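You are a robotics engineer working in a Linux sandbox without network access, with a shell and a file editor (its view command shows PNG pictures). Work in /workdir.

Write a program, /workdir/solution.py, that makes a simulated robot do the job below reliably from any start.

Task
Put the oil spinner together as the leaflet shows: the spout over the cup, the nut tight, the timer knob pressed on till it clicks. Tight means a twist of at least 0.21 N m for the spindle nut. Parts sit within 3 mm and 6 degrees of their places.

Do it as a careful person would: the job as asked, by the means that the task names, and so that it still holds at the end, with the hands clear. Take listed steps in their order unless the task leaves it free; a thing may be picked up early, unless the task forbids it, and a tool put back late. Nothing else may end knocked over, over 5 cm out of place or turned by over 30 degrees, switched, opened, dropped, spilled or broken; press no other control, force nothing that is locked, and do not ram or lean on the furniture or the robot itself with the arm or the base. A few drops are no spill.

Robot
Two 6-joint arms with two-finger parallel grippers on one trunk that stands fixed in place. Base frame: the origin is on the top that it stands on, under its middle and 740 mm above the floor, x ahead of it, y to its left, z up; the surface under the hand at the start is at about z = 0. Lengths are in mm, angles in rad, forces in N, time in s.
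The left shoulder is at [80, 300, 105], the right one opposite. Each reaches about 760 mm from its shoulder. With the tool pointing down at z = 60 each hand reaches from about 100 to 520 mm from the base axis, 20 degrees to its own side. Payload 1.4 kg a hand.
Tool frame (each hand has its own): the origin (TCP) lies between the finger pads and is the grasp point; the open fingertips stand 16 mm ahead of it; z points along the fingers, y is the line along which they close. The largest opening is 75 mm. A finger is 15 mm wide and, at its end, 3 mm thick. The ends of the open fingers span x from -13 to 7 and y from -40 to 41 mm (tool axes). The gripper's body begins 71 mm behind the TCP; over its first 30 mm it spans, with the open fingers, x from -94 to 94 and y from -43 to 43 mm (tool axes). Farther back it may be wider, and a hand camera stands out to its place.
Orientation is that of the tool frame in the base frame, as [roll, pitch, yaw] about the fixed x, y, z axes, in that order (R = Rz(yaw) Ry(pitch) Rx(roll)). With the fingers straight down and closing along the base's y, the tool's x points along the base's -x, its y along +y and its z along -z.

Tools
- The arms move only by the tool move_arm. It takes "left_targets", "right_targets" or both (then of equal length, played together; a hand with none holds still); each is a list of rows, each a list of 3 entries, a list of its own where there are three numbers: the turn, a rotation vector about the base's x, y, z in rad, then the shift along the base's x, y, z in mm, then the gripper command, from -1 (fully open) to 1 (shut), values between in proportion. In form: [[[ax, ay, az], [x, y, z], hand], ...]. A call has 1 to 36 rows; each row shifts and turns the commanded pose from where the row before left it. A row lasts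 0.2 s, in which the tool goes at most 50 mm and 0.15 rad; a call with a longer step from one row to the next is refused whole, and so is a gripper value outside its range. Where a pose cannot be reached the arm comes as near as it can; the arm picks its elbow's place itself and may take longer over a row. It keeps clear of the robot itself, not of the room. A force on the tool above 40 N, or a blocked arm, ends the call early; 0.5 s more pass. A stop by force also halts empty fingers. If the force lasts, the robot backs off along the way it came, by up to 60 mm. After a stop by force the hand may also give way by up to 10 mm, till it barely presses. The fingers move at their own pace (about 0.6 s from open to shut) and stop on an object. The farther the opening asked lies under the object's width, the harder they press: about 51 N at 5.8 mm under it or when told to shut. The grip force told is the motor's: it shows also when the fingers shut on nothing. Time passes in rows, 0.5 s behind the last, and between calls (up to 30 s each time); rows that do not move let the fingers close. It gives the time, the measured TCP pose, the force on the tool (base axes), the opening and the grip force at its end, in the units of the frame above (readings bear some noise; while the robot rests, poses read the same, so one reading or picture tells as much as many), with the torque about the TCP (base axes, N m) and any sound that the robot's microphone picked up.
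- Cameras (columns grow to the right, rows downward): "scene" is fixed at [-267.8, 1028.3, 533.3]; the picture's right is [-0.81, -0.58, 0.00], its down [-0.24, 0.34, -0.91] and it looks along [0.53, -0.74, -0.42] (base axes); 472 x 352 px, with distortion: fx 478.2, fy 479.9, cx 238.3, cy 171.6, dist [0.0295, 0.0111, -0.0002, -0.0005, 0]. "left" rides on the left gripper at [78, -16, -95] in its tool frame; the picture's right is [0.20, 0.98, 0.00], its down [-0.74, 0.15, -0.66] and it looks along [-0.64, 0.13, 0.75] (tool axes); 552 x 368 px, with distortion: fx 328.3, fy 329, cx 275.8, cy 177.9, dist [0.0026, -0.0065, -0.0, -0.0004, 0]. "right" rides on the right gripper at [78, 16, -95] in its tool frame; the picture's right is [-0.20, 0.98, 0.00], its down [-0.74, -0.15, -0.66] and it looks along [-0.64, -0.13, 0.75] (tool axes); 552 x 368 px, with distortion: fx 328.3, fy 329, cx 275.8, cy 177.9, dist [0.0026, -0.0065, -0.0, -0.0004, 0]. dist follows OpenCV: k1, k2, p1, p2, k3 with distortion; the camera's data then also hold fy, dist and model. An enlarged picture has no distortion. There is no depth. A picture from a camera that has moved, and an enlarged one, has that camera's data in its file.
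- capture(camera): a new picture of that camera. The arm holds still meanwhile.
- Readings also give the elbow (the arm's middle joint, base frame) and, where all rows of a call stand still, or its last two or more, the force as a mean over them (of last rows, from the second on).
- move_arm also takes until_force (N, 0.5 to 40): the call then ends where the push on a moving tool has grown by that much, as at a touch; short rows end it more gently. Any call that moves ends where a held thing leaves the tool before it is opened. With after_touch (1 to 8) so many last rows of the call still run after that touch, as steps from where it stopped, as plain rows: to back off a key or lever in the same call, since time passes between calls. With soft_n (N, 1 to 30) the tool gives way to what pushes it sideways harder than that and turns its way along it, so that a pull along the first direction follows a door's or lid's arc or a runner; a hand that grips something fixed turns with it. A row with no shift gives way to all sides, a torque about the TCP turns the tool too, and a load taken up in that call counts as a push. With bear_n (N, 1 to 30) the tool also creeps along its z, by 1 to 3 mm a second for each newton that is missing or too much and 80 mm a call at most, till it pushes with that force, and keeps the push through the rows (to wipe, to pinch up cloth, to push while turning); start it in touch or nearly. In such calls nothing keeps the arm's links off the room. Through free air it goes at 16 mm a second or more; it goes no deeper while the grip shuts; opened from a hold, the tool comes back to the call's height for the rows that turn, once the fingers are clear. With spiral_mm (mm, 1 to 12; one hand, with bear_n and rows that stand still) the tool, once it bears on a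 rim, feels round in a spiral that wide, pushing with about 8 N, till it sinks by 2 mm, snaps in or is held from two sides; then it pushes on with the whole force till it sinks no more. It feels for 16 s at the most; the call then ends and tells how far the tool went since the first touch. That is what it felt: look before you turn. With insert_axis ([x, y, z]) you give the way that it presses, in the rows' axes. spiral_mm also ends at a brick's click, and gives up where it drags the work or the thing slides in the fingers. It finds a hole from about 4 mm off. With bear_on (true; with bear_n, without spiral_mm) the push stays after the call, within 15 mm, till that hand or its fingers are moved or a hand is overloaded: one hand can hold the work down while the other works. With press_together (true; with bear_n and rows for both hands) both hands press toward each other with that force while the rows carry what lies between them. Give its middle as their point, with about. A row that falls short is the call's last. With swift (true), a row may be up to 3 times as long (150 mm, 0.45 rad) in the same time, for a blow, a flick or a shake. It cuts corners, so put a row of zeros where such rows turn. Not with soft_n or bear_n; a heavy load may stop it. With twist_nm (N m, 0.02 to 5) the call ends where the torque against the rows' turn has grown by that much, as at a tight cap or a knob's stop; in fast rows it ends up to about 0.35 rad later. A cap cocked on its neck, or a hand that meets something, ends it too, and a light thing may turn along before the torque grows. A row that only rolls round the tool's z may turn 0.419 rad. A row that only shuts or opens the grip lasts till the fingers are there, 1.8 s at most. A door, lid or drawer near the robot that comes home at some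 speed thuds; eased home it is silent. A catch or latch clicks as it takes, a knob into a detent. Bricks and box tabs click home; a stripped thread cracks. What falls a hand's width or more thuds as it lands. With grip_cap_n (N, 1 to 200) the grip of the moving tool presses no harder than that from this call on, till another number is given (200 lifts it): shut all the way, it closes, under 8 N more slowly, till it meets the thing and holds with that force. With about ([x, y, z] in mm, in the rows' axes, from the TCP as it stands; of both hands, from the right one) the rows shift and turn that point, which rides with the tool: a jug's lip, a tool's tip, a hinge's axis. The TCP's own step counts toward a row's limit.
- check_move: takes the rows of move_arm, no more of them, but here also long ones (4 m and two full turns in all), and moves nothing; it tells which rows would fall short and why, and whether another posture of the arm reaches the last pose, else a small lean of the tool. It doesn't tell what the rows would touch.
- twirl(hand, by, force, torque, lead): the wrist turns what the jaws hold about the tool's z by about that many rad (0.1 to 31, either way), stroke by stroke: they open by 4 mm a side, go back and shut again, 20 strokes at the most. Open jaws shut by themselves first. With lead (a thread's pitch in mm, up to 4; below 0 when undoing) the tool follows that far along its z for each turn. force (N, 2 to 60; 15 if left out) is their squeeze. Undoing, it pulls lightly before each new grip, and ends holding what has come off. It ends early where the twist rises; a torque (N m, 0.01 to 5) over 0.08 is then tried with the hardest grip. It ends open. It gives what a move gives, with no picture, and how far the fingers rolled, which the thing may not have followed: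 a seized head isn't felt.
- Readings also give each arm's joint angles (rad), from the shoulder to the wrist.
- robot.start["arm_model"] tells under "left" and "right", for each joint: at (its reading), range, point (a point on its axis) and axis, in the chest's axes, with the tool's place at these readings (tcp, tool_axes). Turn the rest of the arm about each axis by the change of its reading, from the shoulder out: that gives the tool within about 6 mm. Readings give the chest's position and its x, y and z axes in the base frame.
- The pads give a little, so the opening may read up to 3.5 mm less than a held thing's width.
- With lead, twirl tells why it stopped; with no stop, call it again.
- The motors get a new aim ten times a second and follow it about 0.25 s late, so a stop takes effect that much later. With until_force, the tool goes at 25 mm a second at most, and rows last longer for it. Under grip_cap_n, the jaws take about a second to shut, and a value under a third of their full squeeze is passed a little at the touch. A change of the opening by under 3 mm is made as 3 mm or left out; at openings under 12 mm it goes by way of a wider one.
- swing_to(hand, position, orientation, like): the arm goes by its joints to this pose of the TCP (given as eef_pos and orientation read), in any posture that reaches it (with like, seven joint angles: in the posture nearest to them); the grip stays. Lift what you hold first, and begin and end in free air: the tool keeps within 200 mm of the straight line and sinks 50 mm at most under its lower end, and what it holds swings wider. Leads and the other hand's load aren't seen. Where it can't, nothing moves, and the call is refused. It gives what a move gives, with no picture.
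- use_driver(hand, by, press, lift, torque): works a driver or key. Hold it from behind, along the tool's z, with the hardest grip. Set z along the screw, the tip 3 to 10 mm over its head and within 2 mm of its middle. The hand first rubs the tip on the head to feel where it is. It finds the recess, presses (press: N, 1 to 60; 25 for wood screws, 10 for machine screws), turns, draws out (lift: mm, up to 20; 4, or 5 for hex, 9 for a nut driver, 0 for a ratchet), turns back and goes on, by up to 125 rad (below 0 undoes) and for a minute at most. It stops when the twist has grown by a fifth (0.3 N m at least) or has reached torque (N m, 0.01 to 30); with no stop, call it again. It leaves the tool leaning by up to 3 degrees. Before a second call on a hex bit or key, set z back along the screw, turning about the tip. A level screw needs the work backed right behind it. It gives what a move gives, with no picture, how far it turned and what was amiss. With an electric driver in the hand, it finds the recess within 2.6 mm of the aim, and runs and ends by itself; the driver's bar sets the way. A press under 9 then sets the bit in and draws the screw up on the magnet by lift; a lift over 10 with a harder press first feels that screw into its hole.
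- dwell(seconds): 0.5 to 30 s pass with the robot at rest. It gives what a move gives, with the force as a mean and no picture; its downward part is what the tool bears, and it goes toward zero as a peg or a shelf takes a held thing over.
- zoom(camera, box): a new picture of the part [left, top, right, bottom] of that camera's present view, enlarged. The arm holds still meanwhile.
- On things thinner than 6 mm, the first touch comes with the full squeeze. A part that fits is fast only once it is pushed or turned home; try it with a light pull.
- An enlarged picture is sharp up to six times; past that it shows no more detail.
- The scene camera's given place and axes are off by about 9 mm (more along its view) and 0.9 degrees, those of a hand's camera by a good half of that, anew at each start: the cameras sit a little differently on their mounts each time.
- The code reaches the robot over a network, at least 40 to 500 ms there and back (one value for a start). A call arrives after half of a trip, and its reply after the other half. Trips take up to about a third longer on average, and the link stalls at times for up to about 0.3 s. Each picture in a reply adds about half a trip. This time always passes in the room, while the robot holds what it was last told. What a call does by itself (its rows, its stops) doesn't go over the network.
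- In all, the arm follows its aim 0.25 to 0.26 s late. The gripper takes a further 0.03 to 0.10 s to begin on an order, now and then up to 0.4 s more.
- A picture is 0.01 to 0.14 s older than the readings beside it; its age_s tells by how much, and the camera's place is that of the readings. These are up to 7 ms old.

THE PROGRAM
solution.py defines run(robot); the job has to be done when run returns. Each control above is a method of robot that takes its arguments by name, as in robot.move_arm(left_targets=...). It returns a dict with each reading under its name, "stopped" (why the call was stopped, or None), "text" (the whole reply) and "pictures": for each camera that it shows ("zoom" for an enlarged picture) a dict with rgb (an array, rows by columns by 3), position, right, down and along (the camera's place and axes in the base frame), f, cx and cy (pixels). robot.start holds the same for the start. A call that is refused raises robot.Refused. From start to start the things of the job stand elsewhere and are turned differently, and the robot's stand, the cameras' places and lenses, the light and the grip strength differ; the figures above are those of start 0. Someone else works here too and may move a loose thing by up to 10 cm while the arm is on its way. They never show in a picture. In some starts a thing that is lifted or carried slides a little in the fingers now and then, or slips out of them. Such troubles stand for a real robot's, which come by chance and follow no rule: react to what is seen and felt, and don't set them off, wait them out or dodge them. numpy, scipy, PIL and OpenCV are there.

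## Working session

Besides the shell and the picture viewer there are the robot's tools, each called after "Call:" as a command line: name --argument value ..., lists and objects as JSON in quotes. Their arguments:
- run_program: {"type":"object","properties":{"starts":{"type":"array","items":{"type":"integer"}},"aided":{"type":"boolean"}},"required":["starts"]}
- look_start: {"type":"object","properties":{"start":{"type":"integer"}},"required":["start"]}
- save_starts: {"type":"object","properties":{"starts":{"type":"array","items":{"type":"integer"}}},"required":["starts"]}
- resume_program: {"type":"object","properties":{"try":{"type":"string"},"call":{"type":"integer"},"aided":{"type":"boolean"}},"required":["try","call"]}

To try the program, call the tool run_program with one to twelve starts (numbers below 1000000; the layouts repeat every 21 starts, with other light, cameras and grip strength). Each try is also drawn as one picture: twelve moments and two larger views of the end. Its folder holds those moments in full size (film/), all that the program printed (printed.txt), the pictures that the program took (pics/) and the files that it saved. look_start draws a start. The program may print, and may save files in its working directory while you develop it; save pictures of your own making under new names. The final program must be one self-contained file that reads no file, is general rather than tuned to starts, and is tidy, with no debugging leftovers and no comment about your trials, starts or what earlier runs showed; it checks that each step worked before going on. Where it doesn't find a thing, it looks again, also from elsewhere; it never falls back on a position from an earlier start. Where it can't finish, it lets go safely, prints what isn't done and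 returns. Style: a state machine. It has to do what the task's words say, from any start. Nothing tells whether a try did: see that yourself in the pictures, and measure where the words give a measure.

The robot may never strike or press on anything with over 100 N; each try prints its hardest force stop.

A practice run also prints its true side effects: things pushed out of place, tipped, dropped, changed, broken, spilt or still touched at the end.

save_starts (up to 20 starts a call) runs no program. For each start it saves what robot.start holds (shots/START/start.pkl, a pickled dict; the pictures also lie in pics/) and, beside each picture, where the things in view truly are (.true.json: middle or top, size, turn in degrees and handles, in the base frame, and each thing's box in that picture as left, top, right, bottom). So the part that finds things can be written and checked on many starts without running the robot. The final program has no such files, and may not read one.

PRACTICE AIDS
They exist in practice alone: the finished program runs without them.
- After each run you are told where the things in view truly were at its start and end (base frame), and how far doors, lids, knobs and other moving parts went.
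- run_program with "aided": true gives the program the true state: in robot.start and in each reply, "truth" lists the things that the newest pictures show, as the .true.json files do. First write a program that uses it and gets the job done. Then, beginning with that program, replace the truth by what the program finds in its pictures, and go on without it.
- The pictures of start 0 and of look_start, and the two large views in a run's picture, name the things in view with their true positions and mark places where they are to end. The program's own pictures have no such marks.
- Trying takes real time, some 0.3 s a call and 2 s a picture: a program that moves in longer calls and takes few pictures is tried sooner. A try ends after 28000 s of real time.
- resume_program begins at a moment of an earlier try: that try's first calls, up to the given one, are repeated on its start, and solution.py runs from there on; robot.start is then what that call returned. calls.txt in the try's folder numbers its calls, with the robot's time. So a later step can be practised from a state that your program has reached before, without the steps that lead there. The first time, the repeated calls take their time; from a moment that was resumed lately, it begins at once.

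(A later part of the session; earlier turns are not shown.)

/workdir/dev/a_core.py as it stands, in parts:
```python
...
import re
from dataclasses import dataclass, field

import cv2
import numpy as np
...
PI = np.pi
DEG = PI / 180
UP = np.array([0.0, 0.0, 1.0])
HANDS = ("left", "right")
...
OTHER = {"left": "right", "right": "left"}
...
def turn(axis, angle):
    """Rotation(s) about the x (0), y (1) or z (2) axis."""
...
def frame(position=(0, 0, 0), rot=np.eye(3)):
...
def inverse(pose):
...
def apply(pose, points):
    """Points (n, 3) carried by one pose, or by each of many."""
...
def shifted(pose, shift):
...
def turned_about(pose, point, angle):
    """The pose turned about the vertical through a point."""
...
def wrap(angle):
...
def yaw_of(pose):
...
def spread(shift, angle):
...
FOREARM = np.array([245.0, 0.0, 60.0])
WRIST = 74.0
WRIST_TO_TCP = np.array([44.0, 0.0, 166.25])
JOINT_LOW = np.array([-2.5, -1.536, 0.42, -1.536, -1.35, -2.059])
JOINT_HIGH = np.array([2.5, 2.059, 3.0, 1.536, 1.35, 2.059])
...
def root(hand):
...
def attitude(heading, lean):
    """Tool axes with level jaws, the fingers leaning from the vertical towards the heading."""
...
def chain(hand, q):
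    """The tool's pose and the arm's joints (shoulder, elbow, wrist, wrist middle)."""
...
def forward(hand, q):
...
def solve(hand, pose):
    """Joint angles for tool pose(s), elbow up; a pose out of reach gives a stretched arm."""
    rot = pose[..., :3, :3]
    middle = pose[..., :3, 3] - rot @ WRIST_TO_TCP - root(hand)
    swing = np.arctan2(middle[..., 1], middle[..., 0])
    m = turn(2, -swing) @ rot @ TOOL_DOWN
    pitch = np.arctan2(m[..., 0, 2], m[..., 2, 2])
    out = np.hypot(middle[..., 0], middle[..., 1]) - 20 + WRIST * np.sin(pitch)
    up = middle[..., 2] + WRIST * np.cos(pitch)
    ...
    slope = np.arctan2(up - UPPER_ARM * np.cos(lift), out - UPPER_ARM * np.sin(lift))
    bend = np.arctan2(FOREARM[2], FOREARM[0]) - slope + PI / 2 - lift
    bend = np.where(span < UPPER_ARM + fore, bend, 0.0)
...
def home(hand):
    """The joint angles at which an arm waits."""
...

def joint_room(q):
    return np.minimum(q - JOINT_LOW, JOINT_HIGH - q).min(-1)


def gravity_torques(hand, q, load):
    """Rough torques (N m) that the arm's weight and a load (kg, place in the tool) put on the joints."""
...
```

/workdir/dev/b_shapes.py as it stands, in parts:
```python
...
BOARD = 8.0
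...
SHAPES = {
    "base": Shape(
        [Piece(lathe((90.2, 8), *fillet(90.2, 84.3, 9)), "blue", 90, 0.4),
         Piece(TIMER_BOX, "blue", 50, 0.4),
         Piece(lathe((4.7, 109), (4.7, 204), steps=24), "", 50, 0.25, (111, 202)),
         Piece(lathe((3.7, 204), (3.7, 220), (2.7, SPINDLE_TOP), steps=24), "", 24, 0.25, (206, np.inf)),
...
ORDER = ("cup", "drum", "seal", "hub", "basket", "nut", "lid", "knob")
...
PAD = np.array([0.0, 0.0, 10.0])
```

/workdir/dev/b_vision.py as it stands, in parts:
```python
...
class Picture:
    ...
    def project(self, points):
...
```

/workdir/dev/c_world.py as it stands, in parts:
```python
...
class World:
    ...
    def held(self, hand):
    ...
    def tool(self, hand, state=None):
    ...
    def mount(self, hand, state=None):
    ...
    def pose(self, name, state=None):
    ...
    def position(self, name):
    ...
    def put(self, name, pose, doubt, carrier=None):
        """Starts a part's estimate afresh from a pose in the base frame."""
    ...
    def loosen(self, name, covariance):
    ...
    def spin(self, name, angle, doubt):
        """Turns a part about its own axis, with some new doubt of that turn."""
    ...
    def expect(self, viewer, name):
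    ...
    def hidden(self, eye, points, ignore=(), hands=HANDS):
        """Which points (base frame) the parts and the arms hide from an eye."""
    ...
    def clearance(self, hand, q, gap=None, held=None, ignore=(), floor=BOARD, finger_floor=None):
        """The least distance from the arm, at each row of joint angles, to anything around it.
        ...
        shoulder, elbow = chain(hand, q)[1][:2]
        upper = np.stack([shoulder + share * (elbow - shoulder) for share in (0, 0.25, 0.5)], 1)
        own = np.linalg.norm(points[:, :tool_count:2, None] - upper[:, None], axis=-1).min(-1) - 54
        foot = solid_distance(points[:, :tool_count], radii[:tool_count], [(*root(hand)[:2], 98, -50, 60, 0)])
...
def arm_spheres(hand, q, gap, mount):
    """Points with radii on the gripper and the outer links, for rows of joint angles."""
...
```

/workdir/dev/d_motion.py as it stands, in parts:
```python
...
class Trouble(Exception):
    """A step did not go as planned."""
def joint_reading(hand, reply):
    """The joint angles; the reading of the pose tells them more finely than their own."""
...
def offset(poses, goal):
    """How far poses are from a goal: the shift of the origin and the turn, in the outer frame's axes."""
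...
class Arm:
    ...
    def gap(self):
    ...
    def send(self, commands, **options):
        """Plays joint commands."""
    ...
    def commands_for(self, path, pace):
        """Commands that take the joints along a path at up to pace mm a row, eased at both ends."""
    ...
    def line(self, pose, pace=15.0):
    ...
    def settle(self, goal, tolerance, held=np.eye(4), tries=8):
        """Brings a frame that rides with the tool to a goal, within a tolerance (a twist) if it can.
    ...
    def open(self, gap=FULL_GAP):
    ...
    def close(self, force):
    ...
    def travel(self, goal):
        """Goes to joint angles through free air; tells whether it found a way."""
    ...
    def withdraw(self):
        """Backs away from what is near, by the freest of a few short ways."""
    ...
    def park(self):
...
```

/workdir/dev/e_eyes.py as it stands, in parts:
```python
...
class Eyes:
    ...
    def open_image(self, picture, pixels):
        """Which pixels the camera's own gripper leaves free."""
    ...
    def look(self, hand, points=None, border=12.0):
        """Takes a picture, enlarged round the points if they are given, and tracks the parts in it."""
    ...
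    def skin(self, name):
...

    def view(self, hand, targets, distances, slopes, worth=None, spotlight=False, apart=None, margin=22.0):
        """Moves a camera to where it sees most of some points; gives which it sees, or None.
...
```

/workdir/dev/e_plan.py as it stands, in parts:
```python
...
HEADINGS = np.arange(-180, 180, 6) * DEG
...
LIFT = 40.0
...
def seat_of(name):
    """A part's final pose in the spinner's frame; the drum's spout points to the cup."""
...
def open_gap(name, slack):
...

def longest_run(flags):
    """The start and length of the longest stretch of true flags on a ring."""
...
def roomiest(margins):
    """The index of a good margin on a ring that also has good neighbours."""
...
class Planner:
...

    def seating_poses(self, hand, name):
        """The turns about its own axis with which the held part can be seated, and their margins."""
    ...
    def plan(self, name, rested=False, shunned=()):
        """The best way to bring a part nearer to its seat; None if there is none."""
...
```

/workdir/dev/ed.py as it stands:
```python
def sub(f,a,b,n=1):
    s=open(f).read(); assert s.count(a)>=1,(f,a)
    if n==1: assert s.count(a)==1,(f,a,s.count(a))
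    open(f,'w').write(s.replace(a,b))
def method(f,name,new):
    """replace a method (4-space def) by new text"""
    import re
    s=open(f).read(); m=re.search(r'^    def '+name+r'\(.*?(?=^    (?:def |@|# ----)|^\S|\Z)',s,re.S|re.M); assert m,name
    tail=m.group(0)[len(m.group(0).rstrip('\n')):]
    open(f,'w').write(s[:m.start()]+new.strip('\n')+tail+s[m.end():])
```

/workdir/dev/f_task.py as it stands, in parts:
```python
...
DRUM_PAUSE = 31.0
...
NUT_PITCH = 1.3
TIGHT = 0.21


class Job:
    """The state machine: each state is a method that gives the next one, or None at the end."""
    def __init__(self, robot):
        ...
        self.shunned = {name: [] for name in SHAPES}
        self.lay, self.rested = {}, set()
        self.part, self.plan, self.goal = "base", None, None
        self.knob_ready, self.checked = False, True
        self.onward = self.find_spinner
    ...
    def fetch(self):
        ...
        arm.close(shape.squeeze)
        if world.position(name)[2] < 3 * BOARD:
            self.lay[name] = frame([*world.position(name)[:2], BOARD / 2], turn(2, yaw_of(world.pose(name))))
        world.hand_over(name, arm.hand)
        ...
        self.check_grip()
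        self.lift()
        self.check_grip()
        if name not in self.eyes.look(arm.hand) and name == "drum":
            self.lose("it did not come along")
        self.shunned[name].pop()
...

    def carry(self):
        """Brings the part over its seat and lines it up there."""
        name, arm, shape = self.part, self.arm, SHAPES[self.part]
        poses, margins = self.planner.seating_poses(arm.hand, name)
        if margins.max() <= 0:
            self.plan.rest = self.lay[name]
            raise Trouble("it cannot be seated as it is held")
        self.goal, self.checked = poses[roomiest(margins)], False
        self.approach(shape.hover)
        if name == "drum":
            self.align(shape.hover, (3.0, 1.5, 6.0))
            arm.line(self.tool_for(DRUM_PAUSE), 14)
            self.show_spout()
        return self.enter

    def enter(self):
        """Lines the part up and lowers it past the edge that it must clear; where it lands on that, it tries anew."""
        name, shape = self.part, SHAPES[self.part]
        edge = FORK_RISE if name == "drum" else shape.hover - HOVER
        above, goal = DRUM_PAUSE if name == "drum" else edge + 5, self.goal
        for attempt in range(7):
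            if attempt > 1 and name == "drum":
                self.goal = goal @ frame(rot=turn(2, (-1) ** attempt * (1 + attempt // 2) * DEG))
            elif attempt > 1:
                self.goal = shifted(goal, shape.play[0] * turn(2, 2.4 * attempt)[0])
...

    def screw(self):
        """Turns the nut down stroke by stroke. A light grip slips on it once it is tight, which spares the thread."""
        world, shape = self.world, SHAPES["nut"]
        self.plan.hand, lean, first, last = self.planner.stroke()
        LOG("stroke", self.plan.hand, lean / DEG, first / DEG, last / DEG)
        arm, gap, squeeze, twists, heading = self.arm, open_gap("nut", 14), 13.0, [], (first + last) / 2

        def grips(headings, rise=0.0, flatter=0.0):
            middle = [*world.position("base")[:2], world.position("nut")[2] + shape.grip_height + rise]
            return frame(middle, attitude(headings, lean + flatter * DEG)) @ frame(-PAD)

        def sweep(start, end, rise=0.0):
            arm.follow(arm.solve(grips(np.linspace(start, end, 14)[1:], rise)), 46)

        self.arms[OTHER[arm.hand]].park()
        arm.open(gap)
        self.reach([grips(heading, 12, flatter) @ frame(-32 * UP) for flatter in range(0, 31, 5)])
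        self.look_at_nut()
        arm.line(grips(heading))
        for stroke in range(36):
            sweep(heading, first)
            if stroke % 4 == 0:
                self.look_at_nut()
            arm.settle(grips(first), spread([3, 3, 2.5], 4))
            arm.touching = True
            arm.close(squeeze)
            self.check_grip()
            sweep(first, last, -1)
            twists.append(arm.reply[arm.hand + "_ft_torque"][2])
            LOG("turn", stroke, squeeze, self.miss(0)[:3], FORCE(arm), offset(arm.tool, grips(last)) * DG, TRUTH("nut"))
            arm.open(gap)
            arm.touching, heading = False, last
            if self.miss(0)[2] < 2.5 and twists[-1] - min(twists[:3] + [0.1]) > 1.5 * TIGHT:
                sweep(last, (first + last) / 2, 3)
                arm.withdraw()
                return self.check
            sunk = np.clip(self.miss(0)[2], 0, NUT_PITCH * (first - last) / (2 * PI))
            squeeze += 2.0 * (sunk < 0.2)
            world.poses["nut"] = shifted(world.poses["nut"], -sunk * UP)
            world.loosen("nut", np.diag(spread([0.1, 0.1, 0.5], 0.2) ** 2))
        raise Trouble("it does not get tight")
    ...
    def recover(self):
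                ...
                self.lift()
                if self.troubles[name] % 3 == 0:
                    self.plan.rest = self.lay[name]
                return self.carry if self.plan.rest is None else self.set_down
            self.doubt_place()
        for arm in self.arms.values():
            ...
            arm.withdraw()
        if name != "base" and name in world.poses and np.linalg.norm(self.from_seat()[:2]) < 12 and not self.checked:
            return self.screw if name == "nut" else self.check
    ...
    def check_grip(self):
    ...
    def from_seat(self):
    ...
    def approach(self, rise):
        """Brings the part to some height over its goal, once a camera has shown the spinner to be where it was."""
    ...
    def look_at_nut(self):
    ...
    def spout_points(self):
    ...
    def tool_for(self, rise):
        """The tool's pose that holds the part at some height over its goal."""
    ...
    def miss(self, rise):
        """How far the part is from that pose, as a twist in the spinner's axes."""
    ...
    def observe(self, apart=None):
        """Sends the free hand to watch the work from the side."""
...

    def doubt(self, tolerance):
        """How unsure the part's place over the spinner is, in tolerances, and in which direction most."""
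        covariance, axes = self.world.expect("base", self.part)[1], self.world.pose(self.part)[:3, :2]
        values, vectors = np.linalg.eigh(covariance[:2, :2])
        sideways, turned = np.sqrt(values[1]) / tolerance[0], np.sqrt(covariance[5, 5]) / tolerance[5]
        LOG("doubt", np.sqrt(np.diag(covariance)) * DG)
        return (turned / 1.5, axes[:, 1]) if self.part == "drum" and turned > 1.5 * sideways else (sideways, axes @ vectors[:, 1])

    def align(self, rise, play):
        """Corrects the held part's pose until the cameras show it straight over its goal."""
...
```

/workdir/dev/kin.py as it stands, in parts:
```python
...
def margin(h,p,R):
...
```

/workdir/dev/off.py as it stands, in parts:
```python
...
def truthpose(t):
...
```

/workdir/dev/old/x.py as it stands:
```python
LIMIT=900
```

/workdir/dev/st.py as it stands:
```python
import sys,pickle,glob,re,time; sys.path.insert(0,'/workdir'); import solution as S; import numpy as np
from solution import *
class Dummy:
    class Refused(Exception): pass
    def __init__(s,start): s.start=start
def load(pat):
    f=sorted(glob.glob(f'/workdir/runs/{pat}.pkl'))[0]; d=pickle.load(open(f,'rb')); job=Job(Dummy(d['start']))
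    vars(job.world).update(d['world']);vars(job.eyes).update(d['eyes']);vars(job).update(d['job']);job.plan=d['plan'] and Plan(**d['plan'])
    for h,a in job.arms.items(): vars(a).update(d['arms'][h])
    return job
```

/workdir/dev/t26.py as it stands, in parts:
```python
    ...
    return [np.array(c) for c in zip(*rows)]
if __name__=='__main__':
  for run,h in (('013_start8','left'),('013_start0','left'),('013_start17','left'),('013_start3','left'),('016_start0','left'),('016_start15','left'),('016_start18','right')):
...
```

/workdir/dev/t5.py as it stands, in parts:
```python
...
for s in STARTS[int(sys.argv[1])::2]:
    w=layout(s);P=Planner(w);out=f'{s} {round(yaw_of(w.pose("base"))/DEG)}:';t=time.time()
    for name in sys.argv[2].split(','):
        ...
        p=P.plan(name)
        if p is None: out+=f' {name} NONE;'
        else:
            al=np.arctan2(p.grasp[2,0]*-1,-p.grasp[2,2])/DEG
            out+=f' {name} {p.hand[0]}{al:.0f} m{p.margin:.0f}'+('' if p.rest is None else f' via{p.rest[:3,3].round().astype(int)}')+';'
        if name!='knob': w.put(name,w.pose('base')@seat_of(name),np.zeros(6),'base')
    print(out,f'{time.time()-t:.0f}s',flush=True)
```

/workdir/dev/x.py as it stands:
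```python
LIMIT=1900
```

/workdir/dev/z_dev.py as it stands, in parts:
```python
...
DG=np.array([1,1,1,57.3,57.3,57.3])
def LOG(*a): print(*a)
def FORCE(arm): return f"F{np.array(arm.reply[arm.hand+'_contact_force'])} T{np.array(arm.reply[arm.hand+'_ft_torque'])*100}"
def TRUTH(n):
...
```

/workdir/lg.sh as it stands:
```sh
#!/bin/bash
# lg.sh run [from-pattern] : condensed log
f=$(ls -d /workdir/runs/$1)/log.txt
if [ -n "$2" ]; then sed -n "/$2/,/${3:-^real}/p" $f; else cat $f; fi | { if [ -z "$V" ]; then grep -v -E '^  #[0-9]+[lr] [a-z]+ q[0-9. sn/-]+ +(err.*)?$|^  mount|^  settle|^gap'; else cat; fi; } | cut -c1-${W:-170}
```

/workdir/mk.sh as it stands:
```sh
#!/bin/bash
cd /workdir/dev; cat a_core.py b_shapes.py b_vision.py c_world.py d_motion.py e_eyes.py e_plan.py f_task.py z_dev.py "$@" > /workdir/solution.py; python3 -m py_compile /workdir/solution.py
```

```bash
cd /workdir; cat dev/off.py; cp -r dev /tmp/dev_018; cd dev; python3 - <<'E'
from ed import *
sub('a_core.py','''def joint_room(q):
    return np.minimum(q - JOINT_LOW, JOINT_HIGH - q).min(-1)
''','''def joint_room(q):
    """How far joint angles are from their limits; of a nearly straight arm, 130 mm of reach count as 1 rad."""
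    reach = np.cos((JOINT_LOW[2] - STRAIGHT) / 2) - np.cos((q[..., 2] - STRAIGHT) / 2)
    return np.minimum(np.minimum(q - JOINT_LOW, JOINT_HIGH - q).min(-1), 4 * reach)
''')
sub('a_core.py','WRIST = 74.0\n','STRAIGHT = np.arctan2(FOREARM[2], FOREARM[0])\nWRIST = 74.0\n')
sub('a_core.py','bend = np.arctan2(FOREARM[2], FOREARM[0]) - slope','bend = STRAIGHT - slope')
sub('e_plan.py','''def longest_run(''','''def tipped(grasps, angle):
    """The turn of a part about its foot that makes the fingers lean more, which lets the arm reach farther."""
    return frame(rot=Rotation.from_rotvec(-angle * grasps[..., :3, 1]).as_matrix())


def longest_run(''')
method('e_plan.py','at_seat','''
    def at_seat(self, hand, name, grasps, tip=4 * DEG):
        """Margins for lowering a part into its seat; the drum may come in tipped."""
        shape, seat = SHAPES[name], self.world.pose("base") @ seat_of(name)
        ways = [shifted(seat @ tipped(grasps, share * tip * (name == "drum")) @ grasps, rise * UP)
                for share, rise in zip((0, 0.5, 1), np.linspace(shape.fall, shape.hover + 8, 3))]
        return self.margins(hand, name, ways, open_gap(name, 4), 6)
''')
method('e_plan.py','seating_poses','''
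    def seating_pose(self, hand, name):
        """The best pose in which the held part can come to its seat, and its margin."""
        grasp = inverse(self.world.poses[name])
        if name == "drum":
            tips = np.arange(0, 11, 2) * DEG
            margins = np.concatenate([self.at_seat(hand, name, grasp[None], tip) for tip in tips])
            return seat_of(name) @ tipped(grasp, tips[margins.clip(None, 10).argmax()]), margins.max()
        spins = frame(rot=turn(2, HEADINGS))
        margins = self.at_seat(hand, name, spins @ grasp)
        return seat_of(name) @ spins[roomiest(margins)], margins.max()
''')
method('e_eyes.py','view','''
    def viewpoints(self, hand, targets, distances, slopes, worth=None, spotlight=False, apart=None, margin=22.0):
        """Yields free joint angles at which a camera sees most of some points, with which it sees, the best first.

        slopes is the range of the view's angle below the level. With spotlight each try aims at
        one of the points, not at their middle. apart is a direction that the view must not share.
        """
        world, arm, rng, count = self.world, self.arms[hand], self.rng, 30000
        worth = np.ones(len(targets)) if worth is None else worth
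        aims = targets[rng.choice(len(targets), count, p=worth / worth.sum())] if spotlight else targets.mean(0)
        slope, distance = rng.uniform(*slopes, count) * DEG, rng.uniform(*distances, count)
        sight = turn(2, rng.uniform(-PI, PI, count)) @ turn(1, PI / 2 + slope)
        rot = sight @ turn(2, rng.uniform(-PI, PI, count)) @ turn(0, -rng.uniform(0, 0.3, count))
        cameras = frame(aims - distance[:, None] * sight[..., 2], rot)
        tools = cameras @ inverse(world.mount(hand))
        joints = arm.solve(tools)
        floor, shared = world.unexplored, abs(sight[..., 2] @ (np.zeros(3) if apart is None else apart))
        keep = np.nonzero((joint_room(joints) > 0.08) & (np.minimum(tools, cameras)[:, 2, 3] > floor + margin + 12)
                          & (shared < most_shared))[0][:900]
        if not len(keep):
            return
        cameras, joints = cameras[keep], joints[keep]
        points = apply(inverse(cameras), targets)
        sees = self.open_image(self.blank[hand], self.blank[hand].project(points) * 1.06 - 0.06 * self.blank[hand].centre)
        sees &= (points[..., 2] > 60) & (np.linalg.norm(points, axis=-1) < 1.35 * distances[1])
        sees &= ~world.hidden(cameras[:, None, :3, 3], targets[None], hands=[OTHER[hand]])
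        score = (sees * worth).sum(1) / worth.sum()
        score = score / max(score.max(), 1e-6) - 0.04 * np.linalg.norm(joints - arm.joints, axis=1) - 0.6 * shared[keep] ** 2
        order = [k for k in np.argsort(-score) if sees[k].any()][:300]
        for first in range(0, len(order), 50):
            batch = np.array(order[first:first + 50])
            for k in batch[world.clearance(hand, joints[batch], held=arm.held(), floor=floor) > margin]:
                yield joints[k], sees[k]

    def view(self, hand, *wishes, **options):
        """Moves a camera to a viewpoint; gives which of the points it sees there, or None."""
        viewpoints = islice(self.viewpoints(hand, *wishes, **options), 4)
        return next((sees for joints, sees in viewpoints if self.arms[hand].travel(joints)), None)
''')
sub('e_eyes.py','apart=None, margin=22.0):','apart=None, most_shared=1.0,\n                   margin=22.0):')
sub('e_eyes.py','apart is a direction that the view must not share.','apart is a direction that the view should not share:\n        the cosine between them stays under most_shared.')
sub('a_core.py','from dataclasses import dataclass, field\n','from dataclasses import dataclass, field\nfrom itertools import islice\n')
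E
cd ..; ./mk.sh x.py; cat > dev/t29.py <<'E'
import sys,json,glob,pickle; sys.path.insert(0,'/workdir/dev')
from st import *
def layout(s):
    job=Job(Dummy(pickle.load(open(f'/workdir/shots/{s}/start.pkl','rb')))); w=job.world; th={}
    for f in glob.glob(f'/workdir/shots/{s}/pics/*.true.json'):
        d=json.load(open(f))
        for t in (d if isinstance(d,list) else d.get('things',d.get('truth',[]))): th[t['name'].split()[-1]]=t
    for n in SHAPES:
        w.evidence[n]=2
        if n in th: w.put(n,truthpose(th[n]),np.zeros(6))
    for h in HANDS: w.joints[h]=home(h)
    return job
STARTS=[0,1,2,3,5,6,7,8,10,13,14,15,17,18,19]
if __name__=='__main__':
  for s in STARTS[int(sys.argv[1])::2]:
    j=layout(s);w=j.world;w.put('cup',w.pose('base')@seat_of('cup'),np.zeros(6),'base')
    p=j.plan=j.planner.plan('drum');j.part='drum';out=f'{s} {yaw_of(w.pose("base"))/DEG:.0f} {p.hand} lean {np.arctan2(-p.grasp[2,0],-p.grasp[2,2])/DEG:.0f} m{p.margin:.0f} rest {p.rest is not None}:'
    if p.rest is not None:
        w.put('drum',p.rest,np.zeros(6));p=j.plan=j.planner.plan('drum',True);out+=f' {p.hand} m{p.margin:.0f}'
    w.poses['drum']=inverse(p.grasp);w.carrier['drum']=p.hand;w.gap[p.hand]=2
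    start=shifted(w.pose('base')@seat_of('drum'),31*UP)@p.grasp;other=OTHER[p.hand]
    for a in range(-120,121,20):
        q=w.solve(p.hand,turned_about(start,w.position('base'),a*DEG))
        if joint_room(q)<.03 or w.clearance(p.hand,q[None])[0]<4: out+='   -   ';continue
        w.joints[p.hand]=q;t=w.pose('drum')[:3,1]
        v=next(j.eyes.viewpoints(other,j.spout_points(),(200,560),(5,75),apart=t,most_shared=.85,margin=26),None)
        if v is None: out+='   x   ';continue
        c=(w.forward(other,v[0])@w.mount(other))[:3,3];d=j.spout_points().mean(0)-c
        out+=f' {v[1].mean()*9.9:.0f}/{abs(d@t)/np.linalg.norm(d)*10:.0f}/{np.linalg.norm(d)/100:.0f}'+('*' if a==0 else ' ')
    print(out,flush=True)
E
export OMP_NUM_THREADS=1; (python3 dev/t29.py 0 & python3 dev/t29.py 1; wait) 2>&1 | sort -n
```

```text
import json,pickle,sys,time
for f in 'a_core b_shapes b_vision c_world'.split(): exec(open(f+'.py').read())
np.set_printoptions(precision=1,suppress=True,linewidth=170)
MNT={h:frame([78,-16*SIDE[h],-95.4],Rotation.from_rotvec(v).as_matrix()) for h,v in (('left',[-.5993,-.4879,1.3043]),('right',[-.5147,-.6326,1.6904]))}
NM={'base':'base','cup':'cup','drum':'drum','seal':'seal','hub':'hub','basket':'basket','nut':'nut','lid':'lid','knob':'knob'}
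def truthpose(t):
    n=t['name'].split()[-1];c=np.array(t['centre'],float);y=t['yaw']*DEG
    if n=='base': return frame([c[0],c[1],0],turn(2,y))@frame([6.5,0,0])
    c[2]-=t['size'][2]/2
    if n=='drum': return frame(c,turn(2,y+PI))@frame([-19,0,0])
    return frame(c)
def layout(s):
    w=World(MNT,{h:np.array([0,.44,1.33,1.38,0,0]) for h in HANDS})
    for h in HANDS: w.read(h,solve(h,frame([200,420*SIDE[h],420],attitude(SIDE[h]*.6,70*DEG))),75)
    for c in ['scene','left','right']:
        for t in json.load(open(f'../shots/{s}/pics/000_{c}.true.json'))['things']:
            n=t['name'].split()[-1]
            if n in SHAPES: w.put(n,truthpose(t),spread(1,1))
    return w
STARTS=[0,1,2,3,5,6,7,8,10,13,14,15,17,18,19]
                                              ~~~~~~~~~~~~^^^^^^^^^^^^^^^^^^^^
                                              ~~~~~~~~~~~~^^^^^^^^^^^^^^^^^^^^
                           ~~~~~~^^^^^^^^^^^^^^^^^^^^^^^^^^^^^^^^^^^^^^^^
                           ~~~~~~^^^^^^^^^^^^^^^^^^^^^^^^^^^^^^^^^^^^^^^^
                     ~~~~~~~~~~~~~~~~~~~~^^^^^^^^^^^^^^^^^^^^^^^^^^^^^
                     ~~~~~~~~~~~~~~~~~~~~^^^^^^^^^^^^^^^^^^^^^^^^^^^^^
             ~~~~~~~~~~~~~~^^^^^^^^
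             ~~~~~~~~~~~~~~^^^^^^^^
    p=j.plan=j.planner.plan('drum');j.part='drum';out=f'{s} {yaw_of(w.pose("base"))/DEG:.0f} {p.hand} lean {np.arctan2(-p.grasp[2,0],-p.grasp[2,2])/DEG:.0f} m{p.margin:.0f} rest {p.rest is not None}:'
    p=j.plan=j.planner.plan('drum');j.part='drum';out=f'{s} {yaw_of(w.pose("base"))/DEG:.0f} {p.hand} lean {np.arctan2(-p.grasp[2,0],-p.grasp[2,2])/DEG:.0f} m{p.margin:.0f} rest {p.rest is not None}:'
    result = work()
    result = work()
    return frame(rot=Rotation.from_rotvec(-angle * grasps[..., :3, 1]).as_matrix())
    return frame(rot=Rotation.from_rotvec(-angle * grasps[..., :3, 1]).as_matrix())
    seating = self.later(name, lambda: {hand: self.at_seat(hand, name, grasps).max(1) for hand in HANDS})
    seating = self.later(name, lambda: {hand: self.at_seat(hand, name, grasps).max(1) for hand in HANDS})
    seating = self.later(name, lambda: {hand: self.at_seat(hand, name, grasps).max(1) for hand in HANDS})
    seating = self.later(name, lambda: {hand: self.at_seat(hand, name, grasps).max(1) for hand in HANDS})
    ways = [shifted(seat @ tipped(grasps, share * tip * (name == "drum")) @ grasps, rise * UP)
    ways = [shifted(seat @ tipped(grasps, share * tip * (name == "drum")) @ grasps, rise * UP)
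  File "/workdir/dev/t29.py", line 17, in <module>
  File "/workdir/dev/t29.py", line 17, in <module>
  File "/workdir/solution.py", line 1550, in tipped
  File "/workdir/solution.py", line 1550, in tipped
  File "/workdir/solution.py", line 1595, in at_seat
  File "/workdir/solution.py", line 1595, in at_seat
  File "/workdir/solution.py", line 1604, in later
  File "/workdir/solution.py", line 1604, in later
  File "/workdir/solution.py", line 1668, in <lambda>
  File "/workdir/solution.py", line 1668, in <lambda>
  File "/workdir/solution.py", line 1668, in plan
  File "/workdir/solution.py", line 1668, in plan
  File "scipy/spatial/transform/_rotation.pyx", line 1280, in scipy.spatial.transform._rotation.Rotation.from_rotvec
  File "scipy/spatial/transform/_rotation.pyx", line 1280, in scipy.spatial.transform._rotation.Rotation.from_rotvec
Traceback (most recent call last):
Traceback (most recent call last):
ValueError: Expected `rot_vec` to have shape (3,) or (N, 3), got (960, 1, 3)
ValueError: Expected `rot_vec` to have shape (3,) or (N, 3), got (960, 1, 3)
```

```bash
cd /workdir/dev; python3 - <<'E'
from ed import *
sub('e_plan.py','''    return frame(rot=Rotation.from_rotvec(-angle * grasps[..., :3, 1]).as_matrix())
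''','''    axes = grasps[..., :3, :3]
    return frame(rot=axes @ turn(1, -angle) @ np.swapaxes(axes, -1, -2))
''')
E
cd ..; ./mk.sh x.py; export OMP_NUM_THREADS=1; (python3 dev/t29.py 0 & python3 dev/t29.py 1; wait) 2>&1 | sort -n
```

```text
0 4 left lean 45 m22 rest False:   -      -      -      -    9/5/5  9/5/5  8/5/5* 8/3/4  10/1/4  10/0/4    -      -      -   
1 -93 left lean 45 m22 rest False:   -      -      -      -    7/8/4  5/8/4    x    5/7/5  7/8/5  9/7/5    -      -      -   
2 -169 left lean 50 m22 rest False:   -      -      -      -    10/1/2  9/4/4  9/7/4* 7/5/4  7/8/3    -      -      -      -   
3 160 left lean 50 m21 rest False:   -      -      -      -    10/0/2  9/2/2  9/3/3* 9/3/3  9/4/3    x      -      -      -   
5 -10 left lean 45 m20 rest True: left m22   -      -    7/5/4  9/6/3  9/4/4  9/3/3  10/1/3* 10/0/4    -      -      -      -      -   
6 -92 left lean 50 m17 rest True: left m22   -      -      -      -    6/8/3  3/6/6  4/7/5* 7/8/5  9/7/5  9/7/5    -      -      -   
7 -163 left lean 45 m18 rest True: left m19   -      -    10/1/2  10/1/2  9/2/2  9/4/2  9/3/3* 7/5/4    -      -      -      -      -   
8 -90 left lean 45 m22 rest False:   -      -      -      -    5/8/4  3/6/5  1/6/5* 7/8/5  8/8/5  9/7/5    -      -      -   
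10 13 left lean 55 m14 rest False:   -      -      -      -    10/1/3  10/1/3  10/1/2* 9/2/2  9/2/2    -      -      -      -   
13 -86 left lean 55 m10 rest False:   -      -      -      -      -      -    7/7/5* 9/7/5  9/7/4  8/7/4  8/4/4  10/0/3    -   
14 -4 left lean 50 m13 rest True: right m14   -      -    10/0/3  10/0/3  10/0/4  10/1/3  10/0/3* 10/2/3    -      -      -      -      -   
15 0 left lean 45 m20 rest True: left m22   -      -      -      -    9/5/4  9/5/5  9/4/4* 9/2/4  10/0/4  10/1/4  10/0/3    -      -   
17 159 left lean 45 m22 rest False:   -      -      -      -      -    10/0/2  9/2/3* 9/4/3  9/3/3  7/6/3    x      -      -   
18 172 left lean 50 m22 rest False:   -      -      -      -      -    9/2/2  9/3/3* 8/3/3  7/8/3    x      -      -      -   
19 -96 left lean 45 m22 rest False:   -      -      -      -    7/8/4  4/8/4    x    5/7/5  7/8/5  9/8/5    -      -      -   
```

```bash
cd /workdir; V=1 W=260 ./lg.sh 018_start1 "== fetch knob #80" "== set_down knob" | grep -v -E "^  settle|^gap|^  mount|(l|r) (base|cup|drum|seal|hub) q" | head -40; grep -h "robot's body\|robot itself" runs/01[4-8]*/log.txt | cut -c1-200 | head; cat > /tmp/a.py <<'E'
import sys; sys.path.insert(0,'/workdir/dev')
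from st import *
np.set_printoptions(precision=2,suppress=True,linewidth=190)
d=pickle.load(open('/workdir/runs/018_start1/log.pkl','rb'))
for i in range(80,113):
    n,k,r=d['log'][i]
    if n=='move_arm':
        q=joint_reading('left',r); t,(sh,el,wr,mi)=chain('left',q)
        pts,rad,tc=arm_spheres('left',q[None],r['left_finger_gap'],d['mounts']['left'])
        upper=np.stack([sh+s*(el-sh) for s in (0,.25,.5)])
        own=(np.linalg.norm(pts[0,:tc,None]-upper,axis=-1).min(-1)-54-rad[:tc])
        foot=np.hypot(*(pts[0,:tc,:2]-root('left')[:2]).T)-rad[:tc]
        print(i,len(k['left_targets']) if 'left_targets' in k else 0,q,t[:3,3].round(),'own %.0f'%own.min(),'foot %.0f'%foot.min(),pts[0,foot.argmin()].round(),'X' if 'out of reach' in r['text'] else '')
E
python3 /tmp/a.py
```

```text
== fetch knob #80 t178 left lean 10 m8 rest [351.1  52.2  60. ]
  #82 move_arm STOP None ["left hand out of reach, approached as far as the arm can: row 8 (row 8: the arm would meet the robot's body; short by 5.0 mm and 0.087 rad)"]
knob: the left arm stopped: out of reach
== recover knob #82 t183
== choose knob #84 t186
  #87l knob q0.69 s1 n70 9/5  err [-0.4 -3.9  2.5] tilt 3.3/0
== fetch knob #87 t193 left lean 10 m8 rest [351.   52.1  60. ]
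  #90l knob q0.78 s5 n83 8/7  err [-2.3 -4.4  2. ] tilt 3.1/0
  #91 move_arm STOP None ["left hand out of reach, approached as far as the arm can: row 4 (row 4: the arm would meet the robot's body; short by 3.0 mm and 0.0 rad)"]
knob: the left arm stopped: out of reach
== recover knob #91 t205
== choose knob #93 t208
  #96l knob q0.80 s2 n69 9/7  err [-2.  -4.3  1.8] tilt 2.8/0
== fetch knob #96 t214 left lean 10 m8 rest [350.8  51.5  60. ]
  #98 move_arm STOP None ["left hand out of reach, approached as far as the arm can: row 28 (row 28: the arm would meet the robot's body; short by 3.0 mm and 0.035 rad)"]
knob: the left arm stopped: out of reach
== recover knob #98 t223
== choose knob #99 t224
  #102l knob q0.69 s3 n69 5/9  err [-1.9 -4.2  1.8] tilt 2.9/0
== fetch knob #102 t230 left lean 10 m8 rest [350.9  51.3  60. ]
  #105l knob q0.84 s3 n84 9/7  err [-1.5 -3.3  1.5] tilt 2.8/0
  #108l knob q0.82 s1 n87 9/7  err [-1.6 -2.6  1.5] tilt 2.7/0
  #110l knob q0.76 s0 n87 8/7  err [-1.6 -2.4  1.5] tilt 2.6/0
  #113l knob q0.78 s0 n74 9/6  err [-0.7 -2.8  2.8] tilt 1.2/0
== set_down knob #113 t248
  #9 check_move STOP None ["left hand would fall short: row 27, 28, 29, 30, 31, 32, 33, 34 (row 27: the arm would meet the robot's body; short by 8.0 mm and 0.0 rad; no clear posture reaches the last 
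  #10 check_move STOP None ["right hand would fall short: row 11, 12, 13, 14, 15, 16, 17, 18, 19, 20, 21, 22, 23, 24, 25, 26, 27, 28, 29, 30, 31, 32, 33, 34 (row 11: the arm would meet the robot's bod
  #11 check_move STOP None ["left hand would fall short: row 27, 28, 29, 30, 31, 32, 33, 34 (row 27: the arm would meet the robot's body; short by 5.0 mm and 0.0 rad; no clear posture reaches the last
  #15 check_move STOP None ["left hand would fall short: row 31, 32, 33, 34 (row 31: the arm would meet the robot's body; short by 4.0 mm and 0.0 rad; no clear posture reaches the last pose from here;
  #16 check_move STOP None ["right hand would fall short: row 34 (row 34: the arm would meet the robot's body; short by 8.0 mm and 0.0 rad; no clear posture reaches the last pose from here; it does wi
  #19 check_move STOP None ["left hand would fall short: row 24, 25, 26, 27, 28 (row 24: the arm would meet the robot's body; short by 4.0 mm and 0.0 rad; no clear posture reaches the last pose from h
  #21 check_move STOP None ["left hand would fall short: row 13, 14, 26 (row 13: the arm would meet the robot's body; short by 13.0 mm and 0.035 rad; no clear posture reaches the last pose from here; 
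  #22 check_move STOP None ["right hand would fall short: row 12, 13, 14, 15, 16, 17, 18, 19, 20, 21, 22, 23, 24, 25, 26, 27, 28, 29, 30, 31, 32, 33, 34 (row 12: the arm would meet the robot's body; s
  #25 check_move STOP None ["left hand would fall short: row 31, 32, 33, 34 (row 31: the arm would meet the robot's body; short by 3.0 mm and 0.0 rad; no clear posture reaches the last pose from here;
  #26 check_move STOP None ["right hand would fall short: row 32, 33, 34 (row 32: the arm would meet the robot's body; short by 4.0 mm and 0.0 rad; no clear posture reaches the last pose from here; it
81 1 [ 2.21 -0.31  2.26  1.41 -0.36  0.66] [ 64. 436. 114.] own 28 foot 87 [ 36. 383. 161.] 
82 10 [ 1.55 -0.51  2.38  1.22  0.06  0.76] [ 82. 425.  78.] own 12 foot 83 [ 53. 383. 135.] X
83 1 [ 1.55 -0.51  2.38  1.21  0.06  0.76] [ 82. 425.  78.] own 8 foot 78 [ 45. 376. 134.] 
84 6 [ 1.56 -0.51  2.28  1.21  0.07  0.75] [ 80. 450. 102.] own 33 foot 97 [ 44. 395. 154.] 
85 1 [ 1.55 -0.51  2.28  1.21  0.07  0.75] [ 80. 450. 103.] own 32 foot 94 [ 41. 392. 154.] 
86 12 [ 2.36 -0.46  2.36  1.4  -0.4   0.84] [ 62. 432. 112.] own 1 foot 58 [ 55. 358. 157.] 
88 1 [ 2.36 -0.46  2.36  1.4  -0.4   0.85] [ 63. 432. 112.] own 13 foot 72 [ 54. 372. 159.] 
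89 29 [ 1.36 -0.5   2.4   1.24 -0.13 -1.46] [ 68. 442.  70.] own 20 foot 92 [ 70. 392. 129.] 
91 6 [ 1.35 -0.49  2.48  1.14 -0.12 -1.44] [ 68. 443.  48.] own 19 foot 93 [ 71. 392. 106.] X
92 1 [ 1.34 -0.48  2.48  1.13 -0.12 -1.43] [ 69. 444.  47.] own 10 foot 84 [ 71. 383. 105.] 
93 7 [ 1.34 -0.49  2.38  1.13 -0.11 -1.43] [ 74. 472.  74.] own 35 foot 107 [ 75. 406. 126.] 
94 1 [ 1.34 -0.49  2.38  1.13 -0.11 -1.43] [ 74. 472.  75.] own 31 foot 102 [ 75. 401. 126.] 
95 5 [ 1.33 -0.48  2.28  1.4   0.03 -1.36] [ 43. 436. 104.] own 14 foot 72 [ 57. 372. 163.] 
97 1 [ 1.34 -0.48  2.28  1.4   0.04 -1.35] [ 42. 435. 104.] own 26 foot 86 [ 58. 386. 163.] 
98 29 [ 1.47 -0.51  2.39  1.27  0.21  1.64] [ 82. 442.  73.] own 19 foot 91 [ 58. 391. 136.] X
99 1 [ 1.47 -0.5   2.39  1.28  0.22  1.64] [ 82. 442.  72.] own 10 foot 81 [ 58. 381. 135.] 
100 1 [ 1.47 -0.5   2.39  1.27  0.22  1.64] [ 82. 441.  72.] own 5 foot 77 [ 58. 377. 135.] 
101 6 [ 1.54 -0.59  2.32  1.37  0.02  1.9 ] [104. 447. 104.] own 4 foot 60 [ 42. 358. 158.] 
103 1 [ 1.53 -0.6   2.32  1.37  0.01  1.91] [105. 447. 105.] own 15 foot 73 [ 39. 370. 160.] 
104 25 [ 1.39 -0.52  2.41  1.13 -0.1  -0.75] [ 71. 438.  68.] own 21 foot 73 [  4. 366. 154.] 
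106 6 [ 1.39 -0.48  2.5   1.   -0.06 -0.73] [ 66. 441.  42.] own 13 foot 75 [  4. 369. 130.] 
107 2 [ 1.39 -0.48  2.5   1.   -0.07 -0.73] [ 67. 441.  42.] own 13 foot 75 [  4. 369. 130.] 
109 5 [ 1.37 -0.46  2.55  0.94 -0.07 -0.74] [ 71. 442.  29.] own 11 foot 76 [  5. 371. 116.] 
111 2 [ 1.37 -0.46  2.55  0.93 -0.07 -0.74] [ 71. 442.  28.] own 10 foot 75 [  5. 371. 116.] 
112 8 [ 1.37 -0.5   2.41  1.11 -0.07 -0.73] [ 71. 441.  68.] own 24 foot 74 [  6. 370. 155.] 
```

```bash
cd /workdir/dev; python3 - <<'E'
from ed import *
sub('c_world.py','''        upper = np.stack([shoulder + share * (elbow - shoulder) for share in (0, 0.25, 0.5)], 1)
''','''        upper = np.stack([shoulder + 28 * turn(2, q[:, 0])[..., 0]]
                         + [shoulder + share * (elbow - shoulder) for share in (0, 0.25, 0.5)], 1)
''')
method('d_motion.py','follow','''
    def follow(self, path, pace=40.0, **options):
        self.send(self.commands_for(np.vstack([self.joints, path]), pace), **options)

    def twist(self, path, pace, torque):
        """Follows a path that turns what the fingers hold; tells whether a rise of the twist ended it."""
        try:
            self.follow(path, pace, twist_nm=torque)
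        except Trouble:
            if "left the tool" in (self.reply["stopped"] or "left the tool"):
                raise
            return True
        return False
''')
method('f_task.py','screw','''
    def screw(self):
        """Runs the nut down in long strokes until the twist rises, then draws it tight in short, slow ones."""
        world, shape = self.world, SHAPES["nut"]
        self.plan.hand, lean, first, last = self.planner.stroke()
        LOG("stroke", self.plan.hand, lean / DEG, first / DEG, last / DEG)
        arm, gap, middle = self.arm, open_gap("nut", 14), (first + last) / 2
        idle, firm = [0.08], self.firm_strokes > 0

        def grips(headings, rise=0.0, flatter=0.0):
            place = [*world.position("base")[:2], world.position("nut")[2] + shape.grip_height + rise]
            return frame(place, attitude(headings, lean + flatter * DEG)) @ frame(-PAD)

        def heading():
            return middle + wrap(np.arctan2(-arm.tool[0, 1], arm.tool[1, 1]) - middle)

        def sweep(end, rise=0.0):
            return arm.solve(grips(np.linspace(heading(), end, 14)[1:], rise))

        self.arms[OTHER[arm.hand]].park()
        arm.open(gap)
        self.reach([grips(middle, 12, flatter) @ frame(-32 * UP) for flatter in range(0, 31, 5)])
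        self.look_at_nut()
        arm.line(grips(middle))
        for stroke in range(44):
            start, end = (middle + SHORT_STROKE / 2, middle - SHORT_STROKE / 2) if firm else (first, last)
            arm.follow(sweep(start), 46)
            if stroke % 4 == 0:
                self.look_at_nut()
            arm.settle(grips(start), spread([3, 3, 2.5], 4))
            arm.touching = True
            arm.close(15 if stroke < 3 and not firm else 200)
            self.check_grip()
            stopped = arm.twist(sweep(end, -1), 22 if firm else 46, (1.5 if firm else 0.8) * TIGHT)
            twist, turned = arm.reply[arm.hand + "_ft_torque"][2], start - heading()
            LOG("turn", stroke, firm, stopped, f"{turned / DEG:.0f}", self.miss(0)[:3], FORCE(arm), offset(arm.tool, grips(heading())) * DG, TRUTH("nut"))
            arm.open(gap)
            arm.touching = False
            tight = firm and stopped and self.miss(0)[2] < 2.5
            firm = stopped or twist - np.median(idle) > TIGHT / 2
            self.firm_strokes += firm
            if tight or self.firm_strokes > 7:
                arm.follow(sweep(middle, 3), 30)
                arm.withdraw()
                return self.check
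            idle += [twist] * (not firm)
            sunk = np.clip(self.miss(0)[2], 0, NUT_PITCH * max(turned, 0) / (2 * PI))
            world.poses["nut"] = shifted(world.poses["nut"], -sunk * UP)
            world.loosen("nut", np.diag(spread([0.1, 0.1, 0.5], 0.2) ** 2))
        raise Trouble("it does not get tight")
''')
sub('f_task.py','TIGHT = 0.21\n','SHORT_STROKE = 50 * DEG\nTIGHT = 0.21\n')
sub('f_task.py','''        self.lay, self.rested = {}, set()
''','''        self.lay, self.rested = {}, set()
        self.taken_at, self.firm_strokes = 0.0, 0
''')
sub('f_task.py','''        if world.position(name)[2] < 3 * BOARD:
            self.lay''','''        self.taken_at = world.position(name)[2]
        if self.taken_at < 3 * BOARD:
            self.lay''')
method('f_task.py','carry','''
    def carry(self):
        """Brings the part over its seat and lines it up there; the drum also goes most of the way down the spindle."""
        name, arm, shape = self.part, self.arm, SHAPES[self.part]
        self.goal, margin = self.planner.seating_pose(arm.hand, name)
        self.checked = False
        if name != "drum" or not self.over_seat() or self.from_seat()[2] > shape.hover - 20:
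            if margin <= 0:
                self.plan.rest = self.lay[name]
                raise Trouble("it cannot be seated as it is held")
            self.approach(shape.hover)
            if name == "drum":
                self.align(shape.hover, (3.0, 1.5, 6.0))
        if name == "drum":
            self.goal = seat_of(name)
            arm.line(self.tool_for(DRUM_PAUSE), 14)
            self.show_spout()
        return self.enter
''')
sub('f_task.py','''            if attempt > 1 and name == "drum":
                self.goal = goal @ frame(rot=turn(2, (-1) ** attempt * (1 + attempt // 2) * DEG))
''','''            if attempt == 1 and name == "drum":
                self.show_spout()
            elif attempt > 1 and name == "drum":
                self.goal = goal @ frame(rot=turn(2, (-1) ** attempt * (attempt // 2) * 4 * DEG))
''')
sub('f_task.py','''                self.lift()
                if self.troubles[name] % 3 == 0:
                    self.plan.rest = self.lay[name]
''','''                if self.troubles[name] % 3 == 0:
                    self.plan.rest = self.lay[name]
                self.lift()
''')
sub('f_task.py','''name in world.poses and np.linalg.norm(self.from_seat()[:2]) < 12 and not self.checked''','''name in world.poses and self.over_seat() and not self.checked''')
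method('f_task.py','lift','''
    def over_seat(self):
        return np.linalg.norm(self.from_seat()[:2]) < 12

    def lift(self):
        """Raises the held part off what it stood on, or off the spindle; a drum that stays on that, only a little."""
        name, arm, pose = self.part, self.arm, self.world.pose(self.part)
        rise = self.taken_at + LIFT - pose[2, 3]
        if self.over_seat():
            rise = (DRUM_PAUSE if name == "drum" and self.plan.rest is None else SHAPES[name].hover) - self.from_seat()[2]
        if rise > 8:
            grasp = inverse(self.world.poses[name])
            tools = np.array([shifted(pose @ tipped(grasp, tip * DEG) @ grasp, rise * UP) for tip in (0, 3, 6, 9)])
            arm.line(tools[joint_room(arm.solve(tools)).clip(None, 0.02).argmax()], 10)
''')
method('f_task.py','show_spout','''
    def spout_view(self):
        """What the free hand's camera needs to tell where the spout points: not to see it level from the side."""
        return dict(hand=OTHER[self.plan.hand], targets=self.spout_points(), distances=(200, 560), slopes=(5, 75),
                    apart=self.world.pose("drum")[:3, 1], most_shared=0.82, margin=26)

    def show_spout(self):
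        """Turns the drum on the spindle, if need be, until the free hand has seen where the spout points."""
        arm, world, other = self.arm, self.world, OTHER[self.plan.hand]
        axis, start, joints, options = world.position("base"), arm.tool, arm.joints, []

        def way(begin, end):
            return arm.solve(np.array([turned_about(start, axis, angle) for angle in np.linspace(begin, end, 16)]))

        def turn_drum(begin, end):
            if begin != end:
                if world.clearance(arm.hand, way(begin, end)).min() < 8:
                    self.arms[other].park()
                arm.follow(way(begin, end)[1:], 20)

        for angle in np.array([0, 25, -25, 45, -45, 60, -60]) * DEG:
            path = way(0, angle)
            if not angle or joint_room(path).min() > 0.03 and world.clearance(arm.hand, path, ignore=[other]).min() > 4:
                world.joints[arm.hand] = path[-1]
                sees = next(self.eyes.viewpoints(**self.spout_view()), (None, np.zeros(1)))[1]
                options.append((min(sees.mean(), 0.8) - 0.1 * abs(angle), angle))
            if sum(score > 0.7 for score, _ in options) > 1:
                break
        world.joints[arm.hand], done = joints, 0.0
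        LOG("spout views", [(round(s, 2), round(a / DEG)) for s, a in options])
        world.spin("drum", 0, 4 * DEG)
        for score, angle in sorted(options, reverse=True)[:3]:
            if score > 0.2:
                turn_drum(done, angle)
                done = angle
                if self.eyes.view(**self.spout_view()) is not None:
                    if "spout" in self.eyes.look(other, np.vstack([self.eyes.skin("drum"), self.spout_points()])):
                        break
        turn_drum(done, 0.0)
        if done or self.arms[other].parked:
            self.observe()
''')
method('f_task.py','doubt','''
    def doubt(self, tolerance):
        """How unsure the part's place over the spinner is, in tolerances, and in which direction most."""
        covariance = self.world.expect("base", self.part)[1]
        values, vectors = np.linalg.eigh(covariance[:2, :2])
        LOG("doubt", np.sqrt(np.diag(covariance)) * DG)
        return np.sqrt(values[1]) / tolerance[0], self.world.pose(self.part)[:3, :2] @ vectors[:, 1]
''')
sub('e_eyes.py','''    def view(self, hand, *wishes, **options):''','''    def view(self, hand, *wishes, **options):''')
E
sed -i 's/^LIMIT=.*/LIMIT=2600/' x.py
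cd ..; ./mk.sh x.py; python3 dev/lint.py; cat > dev/t30.py <<'E'
from t29 import *
for s in STARTS[int(sys.argv[1])::2]:
    j=layout(s);w=j.world;P=j.planner;out=f'{s} {round(yaw_of(w.pose("base"))/DEG)}:';t=time.time()
    def show(name,p):
        if p is None: return f' {name} NONE;'
        return f' {name} {p.hand[0]}{np.arctan2(-p.grasp[2,0],-p.grasp[2,2])/DEG:.0f} m{p.margin:.0f}'+('' if p.rest is None else f' via{p.rest[:3,3].round().astype(int)}')+';'
    for name in ORDER:
        if name=='drum' and 'knob' in w.poses:
            p=P.plan('knob');out+=show('k0',p)
            if p and p.rest is not None: w.put('knob',p.rest,np.zeros(6))
        if name in w.poses: out+=show(name,P.plan(name,name=='knob'))
        if name=='nut': h,l,a,b=P.stroke();out+=f' [{h[0]}{l/DEG:.0f} {(a-b)/DEG:.0f}]'
        if name!='knob': w.put(name,w.pose('base')@seat_of(name),np.zeros(6),'base')
    print(out,f'{time.time()-t:.0f}s',flush=True)
E
cd dev; export OMP_NUM_THREADS=1; (python3 t30.py 0 & python3 t30.py 1; wait) 2>&1 | sort -n
```

```text
unused ['os']
0 4: cup l40 m22; k0 l-35 m4; drum l45 m22; seal l25 m11; hub l30 m12; basket l35 m9; nut l30 m14; [l50 114] lid r60 m22; knob l-35 m4; 7s
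1 -93: cup l10 m22; k0 l5 m8 via[350  53  60]; drum l45 m22; seal l25 m11; hub l25 m12; basket l35 m9; nut l35 m13; [l45 114] lid r60 m21; knob r-40 m10; 8s
2 -169: cup l10 m22; k0 l-30 m8; drum l50 m22; hub l30 m12; basket l35 m9; nut l40 m13; [l40 102] lid r60 m22; knob l-30 m8; 6s
3 160: cup l25 m20 via[230  50   4]; k0 l5 m8 via[166 -41  60]; drum l50 m21; seal r45 m8; hub r25 m12; basket r35 m9; nut NONE; [l65 126] lid r40 m21; knob l60 m9; 43s
5 -10: cup l35 m22; k0 l25 m2 via[494  59  60]; drum l45 m20 via[429 352   8]; seal l30 m11; hub l30 m12; basket l45 m9; nut l30 m14; [l60 126] lid r50 m21; knob r-35 m3; 10s
6 -92: cup l10 m22; k0 l10 m8 via[404  33  60]; drum l50 m17 via[465 562   8]; seal l-30 m10 via[255  75   4]; hub l30 m12; basket l35 m9; nut l35 m13; [l60 126] lid r60 m14; knob r-40 m10; 25s
7 -163: cup l10 m22; k0 l-0 m5 via[116   1  60]; drum l45 m18 via[430 467   8]; hub l25 m11; basket r35 m9; nut r-35 m8; [r55 126] lid r40 m21; knob r70 m7; 9s
8 -90: cup l40 m17; k0 l10 m8 via[385  42  60]; drum l45 m22; seal l25 m11; hub l5 m11 via[230  75   4]; basket l35 m9; nut l30 m14; [l55 120] lid l55 m21; knob r-40 m10; 20s
10 13: cup r50 m13; k0 r15 m5 via[424 -93  60]; drum l55 m14; seal r30 m11; hub r30 m12; basket r35 m9; nut r25 m8; [r50 114] lid r40 m21; knob l70 m7; 8s
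13 -86: k0 l-10 m9 via[205 -25   4]; drum l55 m10; seal r30 m11; hub r40 m12; basket r35 m9; nut r30 m14; [r50 120] lid r40 m21; knob r-35 m10; 10s
14 -4: cup l-10 m22; k0 r-30 m4; drum l50 m13 via[438 167   8]; hub r30 m12; basket r35 m9; nut r30 m14; [r50 120] lid r40 m21; knob r-30 m4; 10s
15 0: cup l35 m22; k0 l-30 m3; drum l45 m20 via[465 405   8]; seal l30 m11; hub l25 m12; basket l35 m9; nut l50 m13; [l40 114] lid r55 m21; knob l-30 m3; 13s
17 159: cup l15 m19; k0 l-0 m8 via[122  49  60]; drum l45 m22; seal l25 m8; hub l30 m12; basket r35 m9; nut r30 m14; [l45 120] lid r40 m21; knob l60 m9; 10s
18 172: k0 r40 m8 via[198 -39  60]; drum l50 m22; seal r45 m11; hub r30 m12; basket r35 m9; [r60 126] lid r40 m21; knob r55 m9; 8s
19 -96: cup l40 m19; k0 l40 m8 via[338  43  60]; drum l45 m22; seal l25 m11; hub l25 m12; basket l35 m9; nut l30 m14; [l55 120] lid r60 m22; knob r-40 m10; 8s
```

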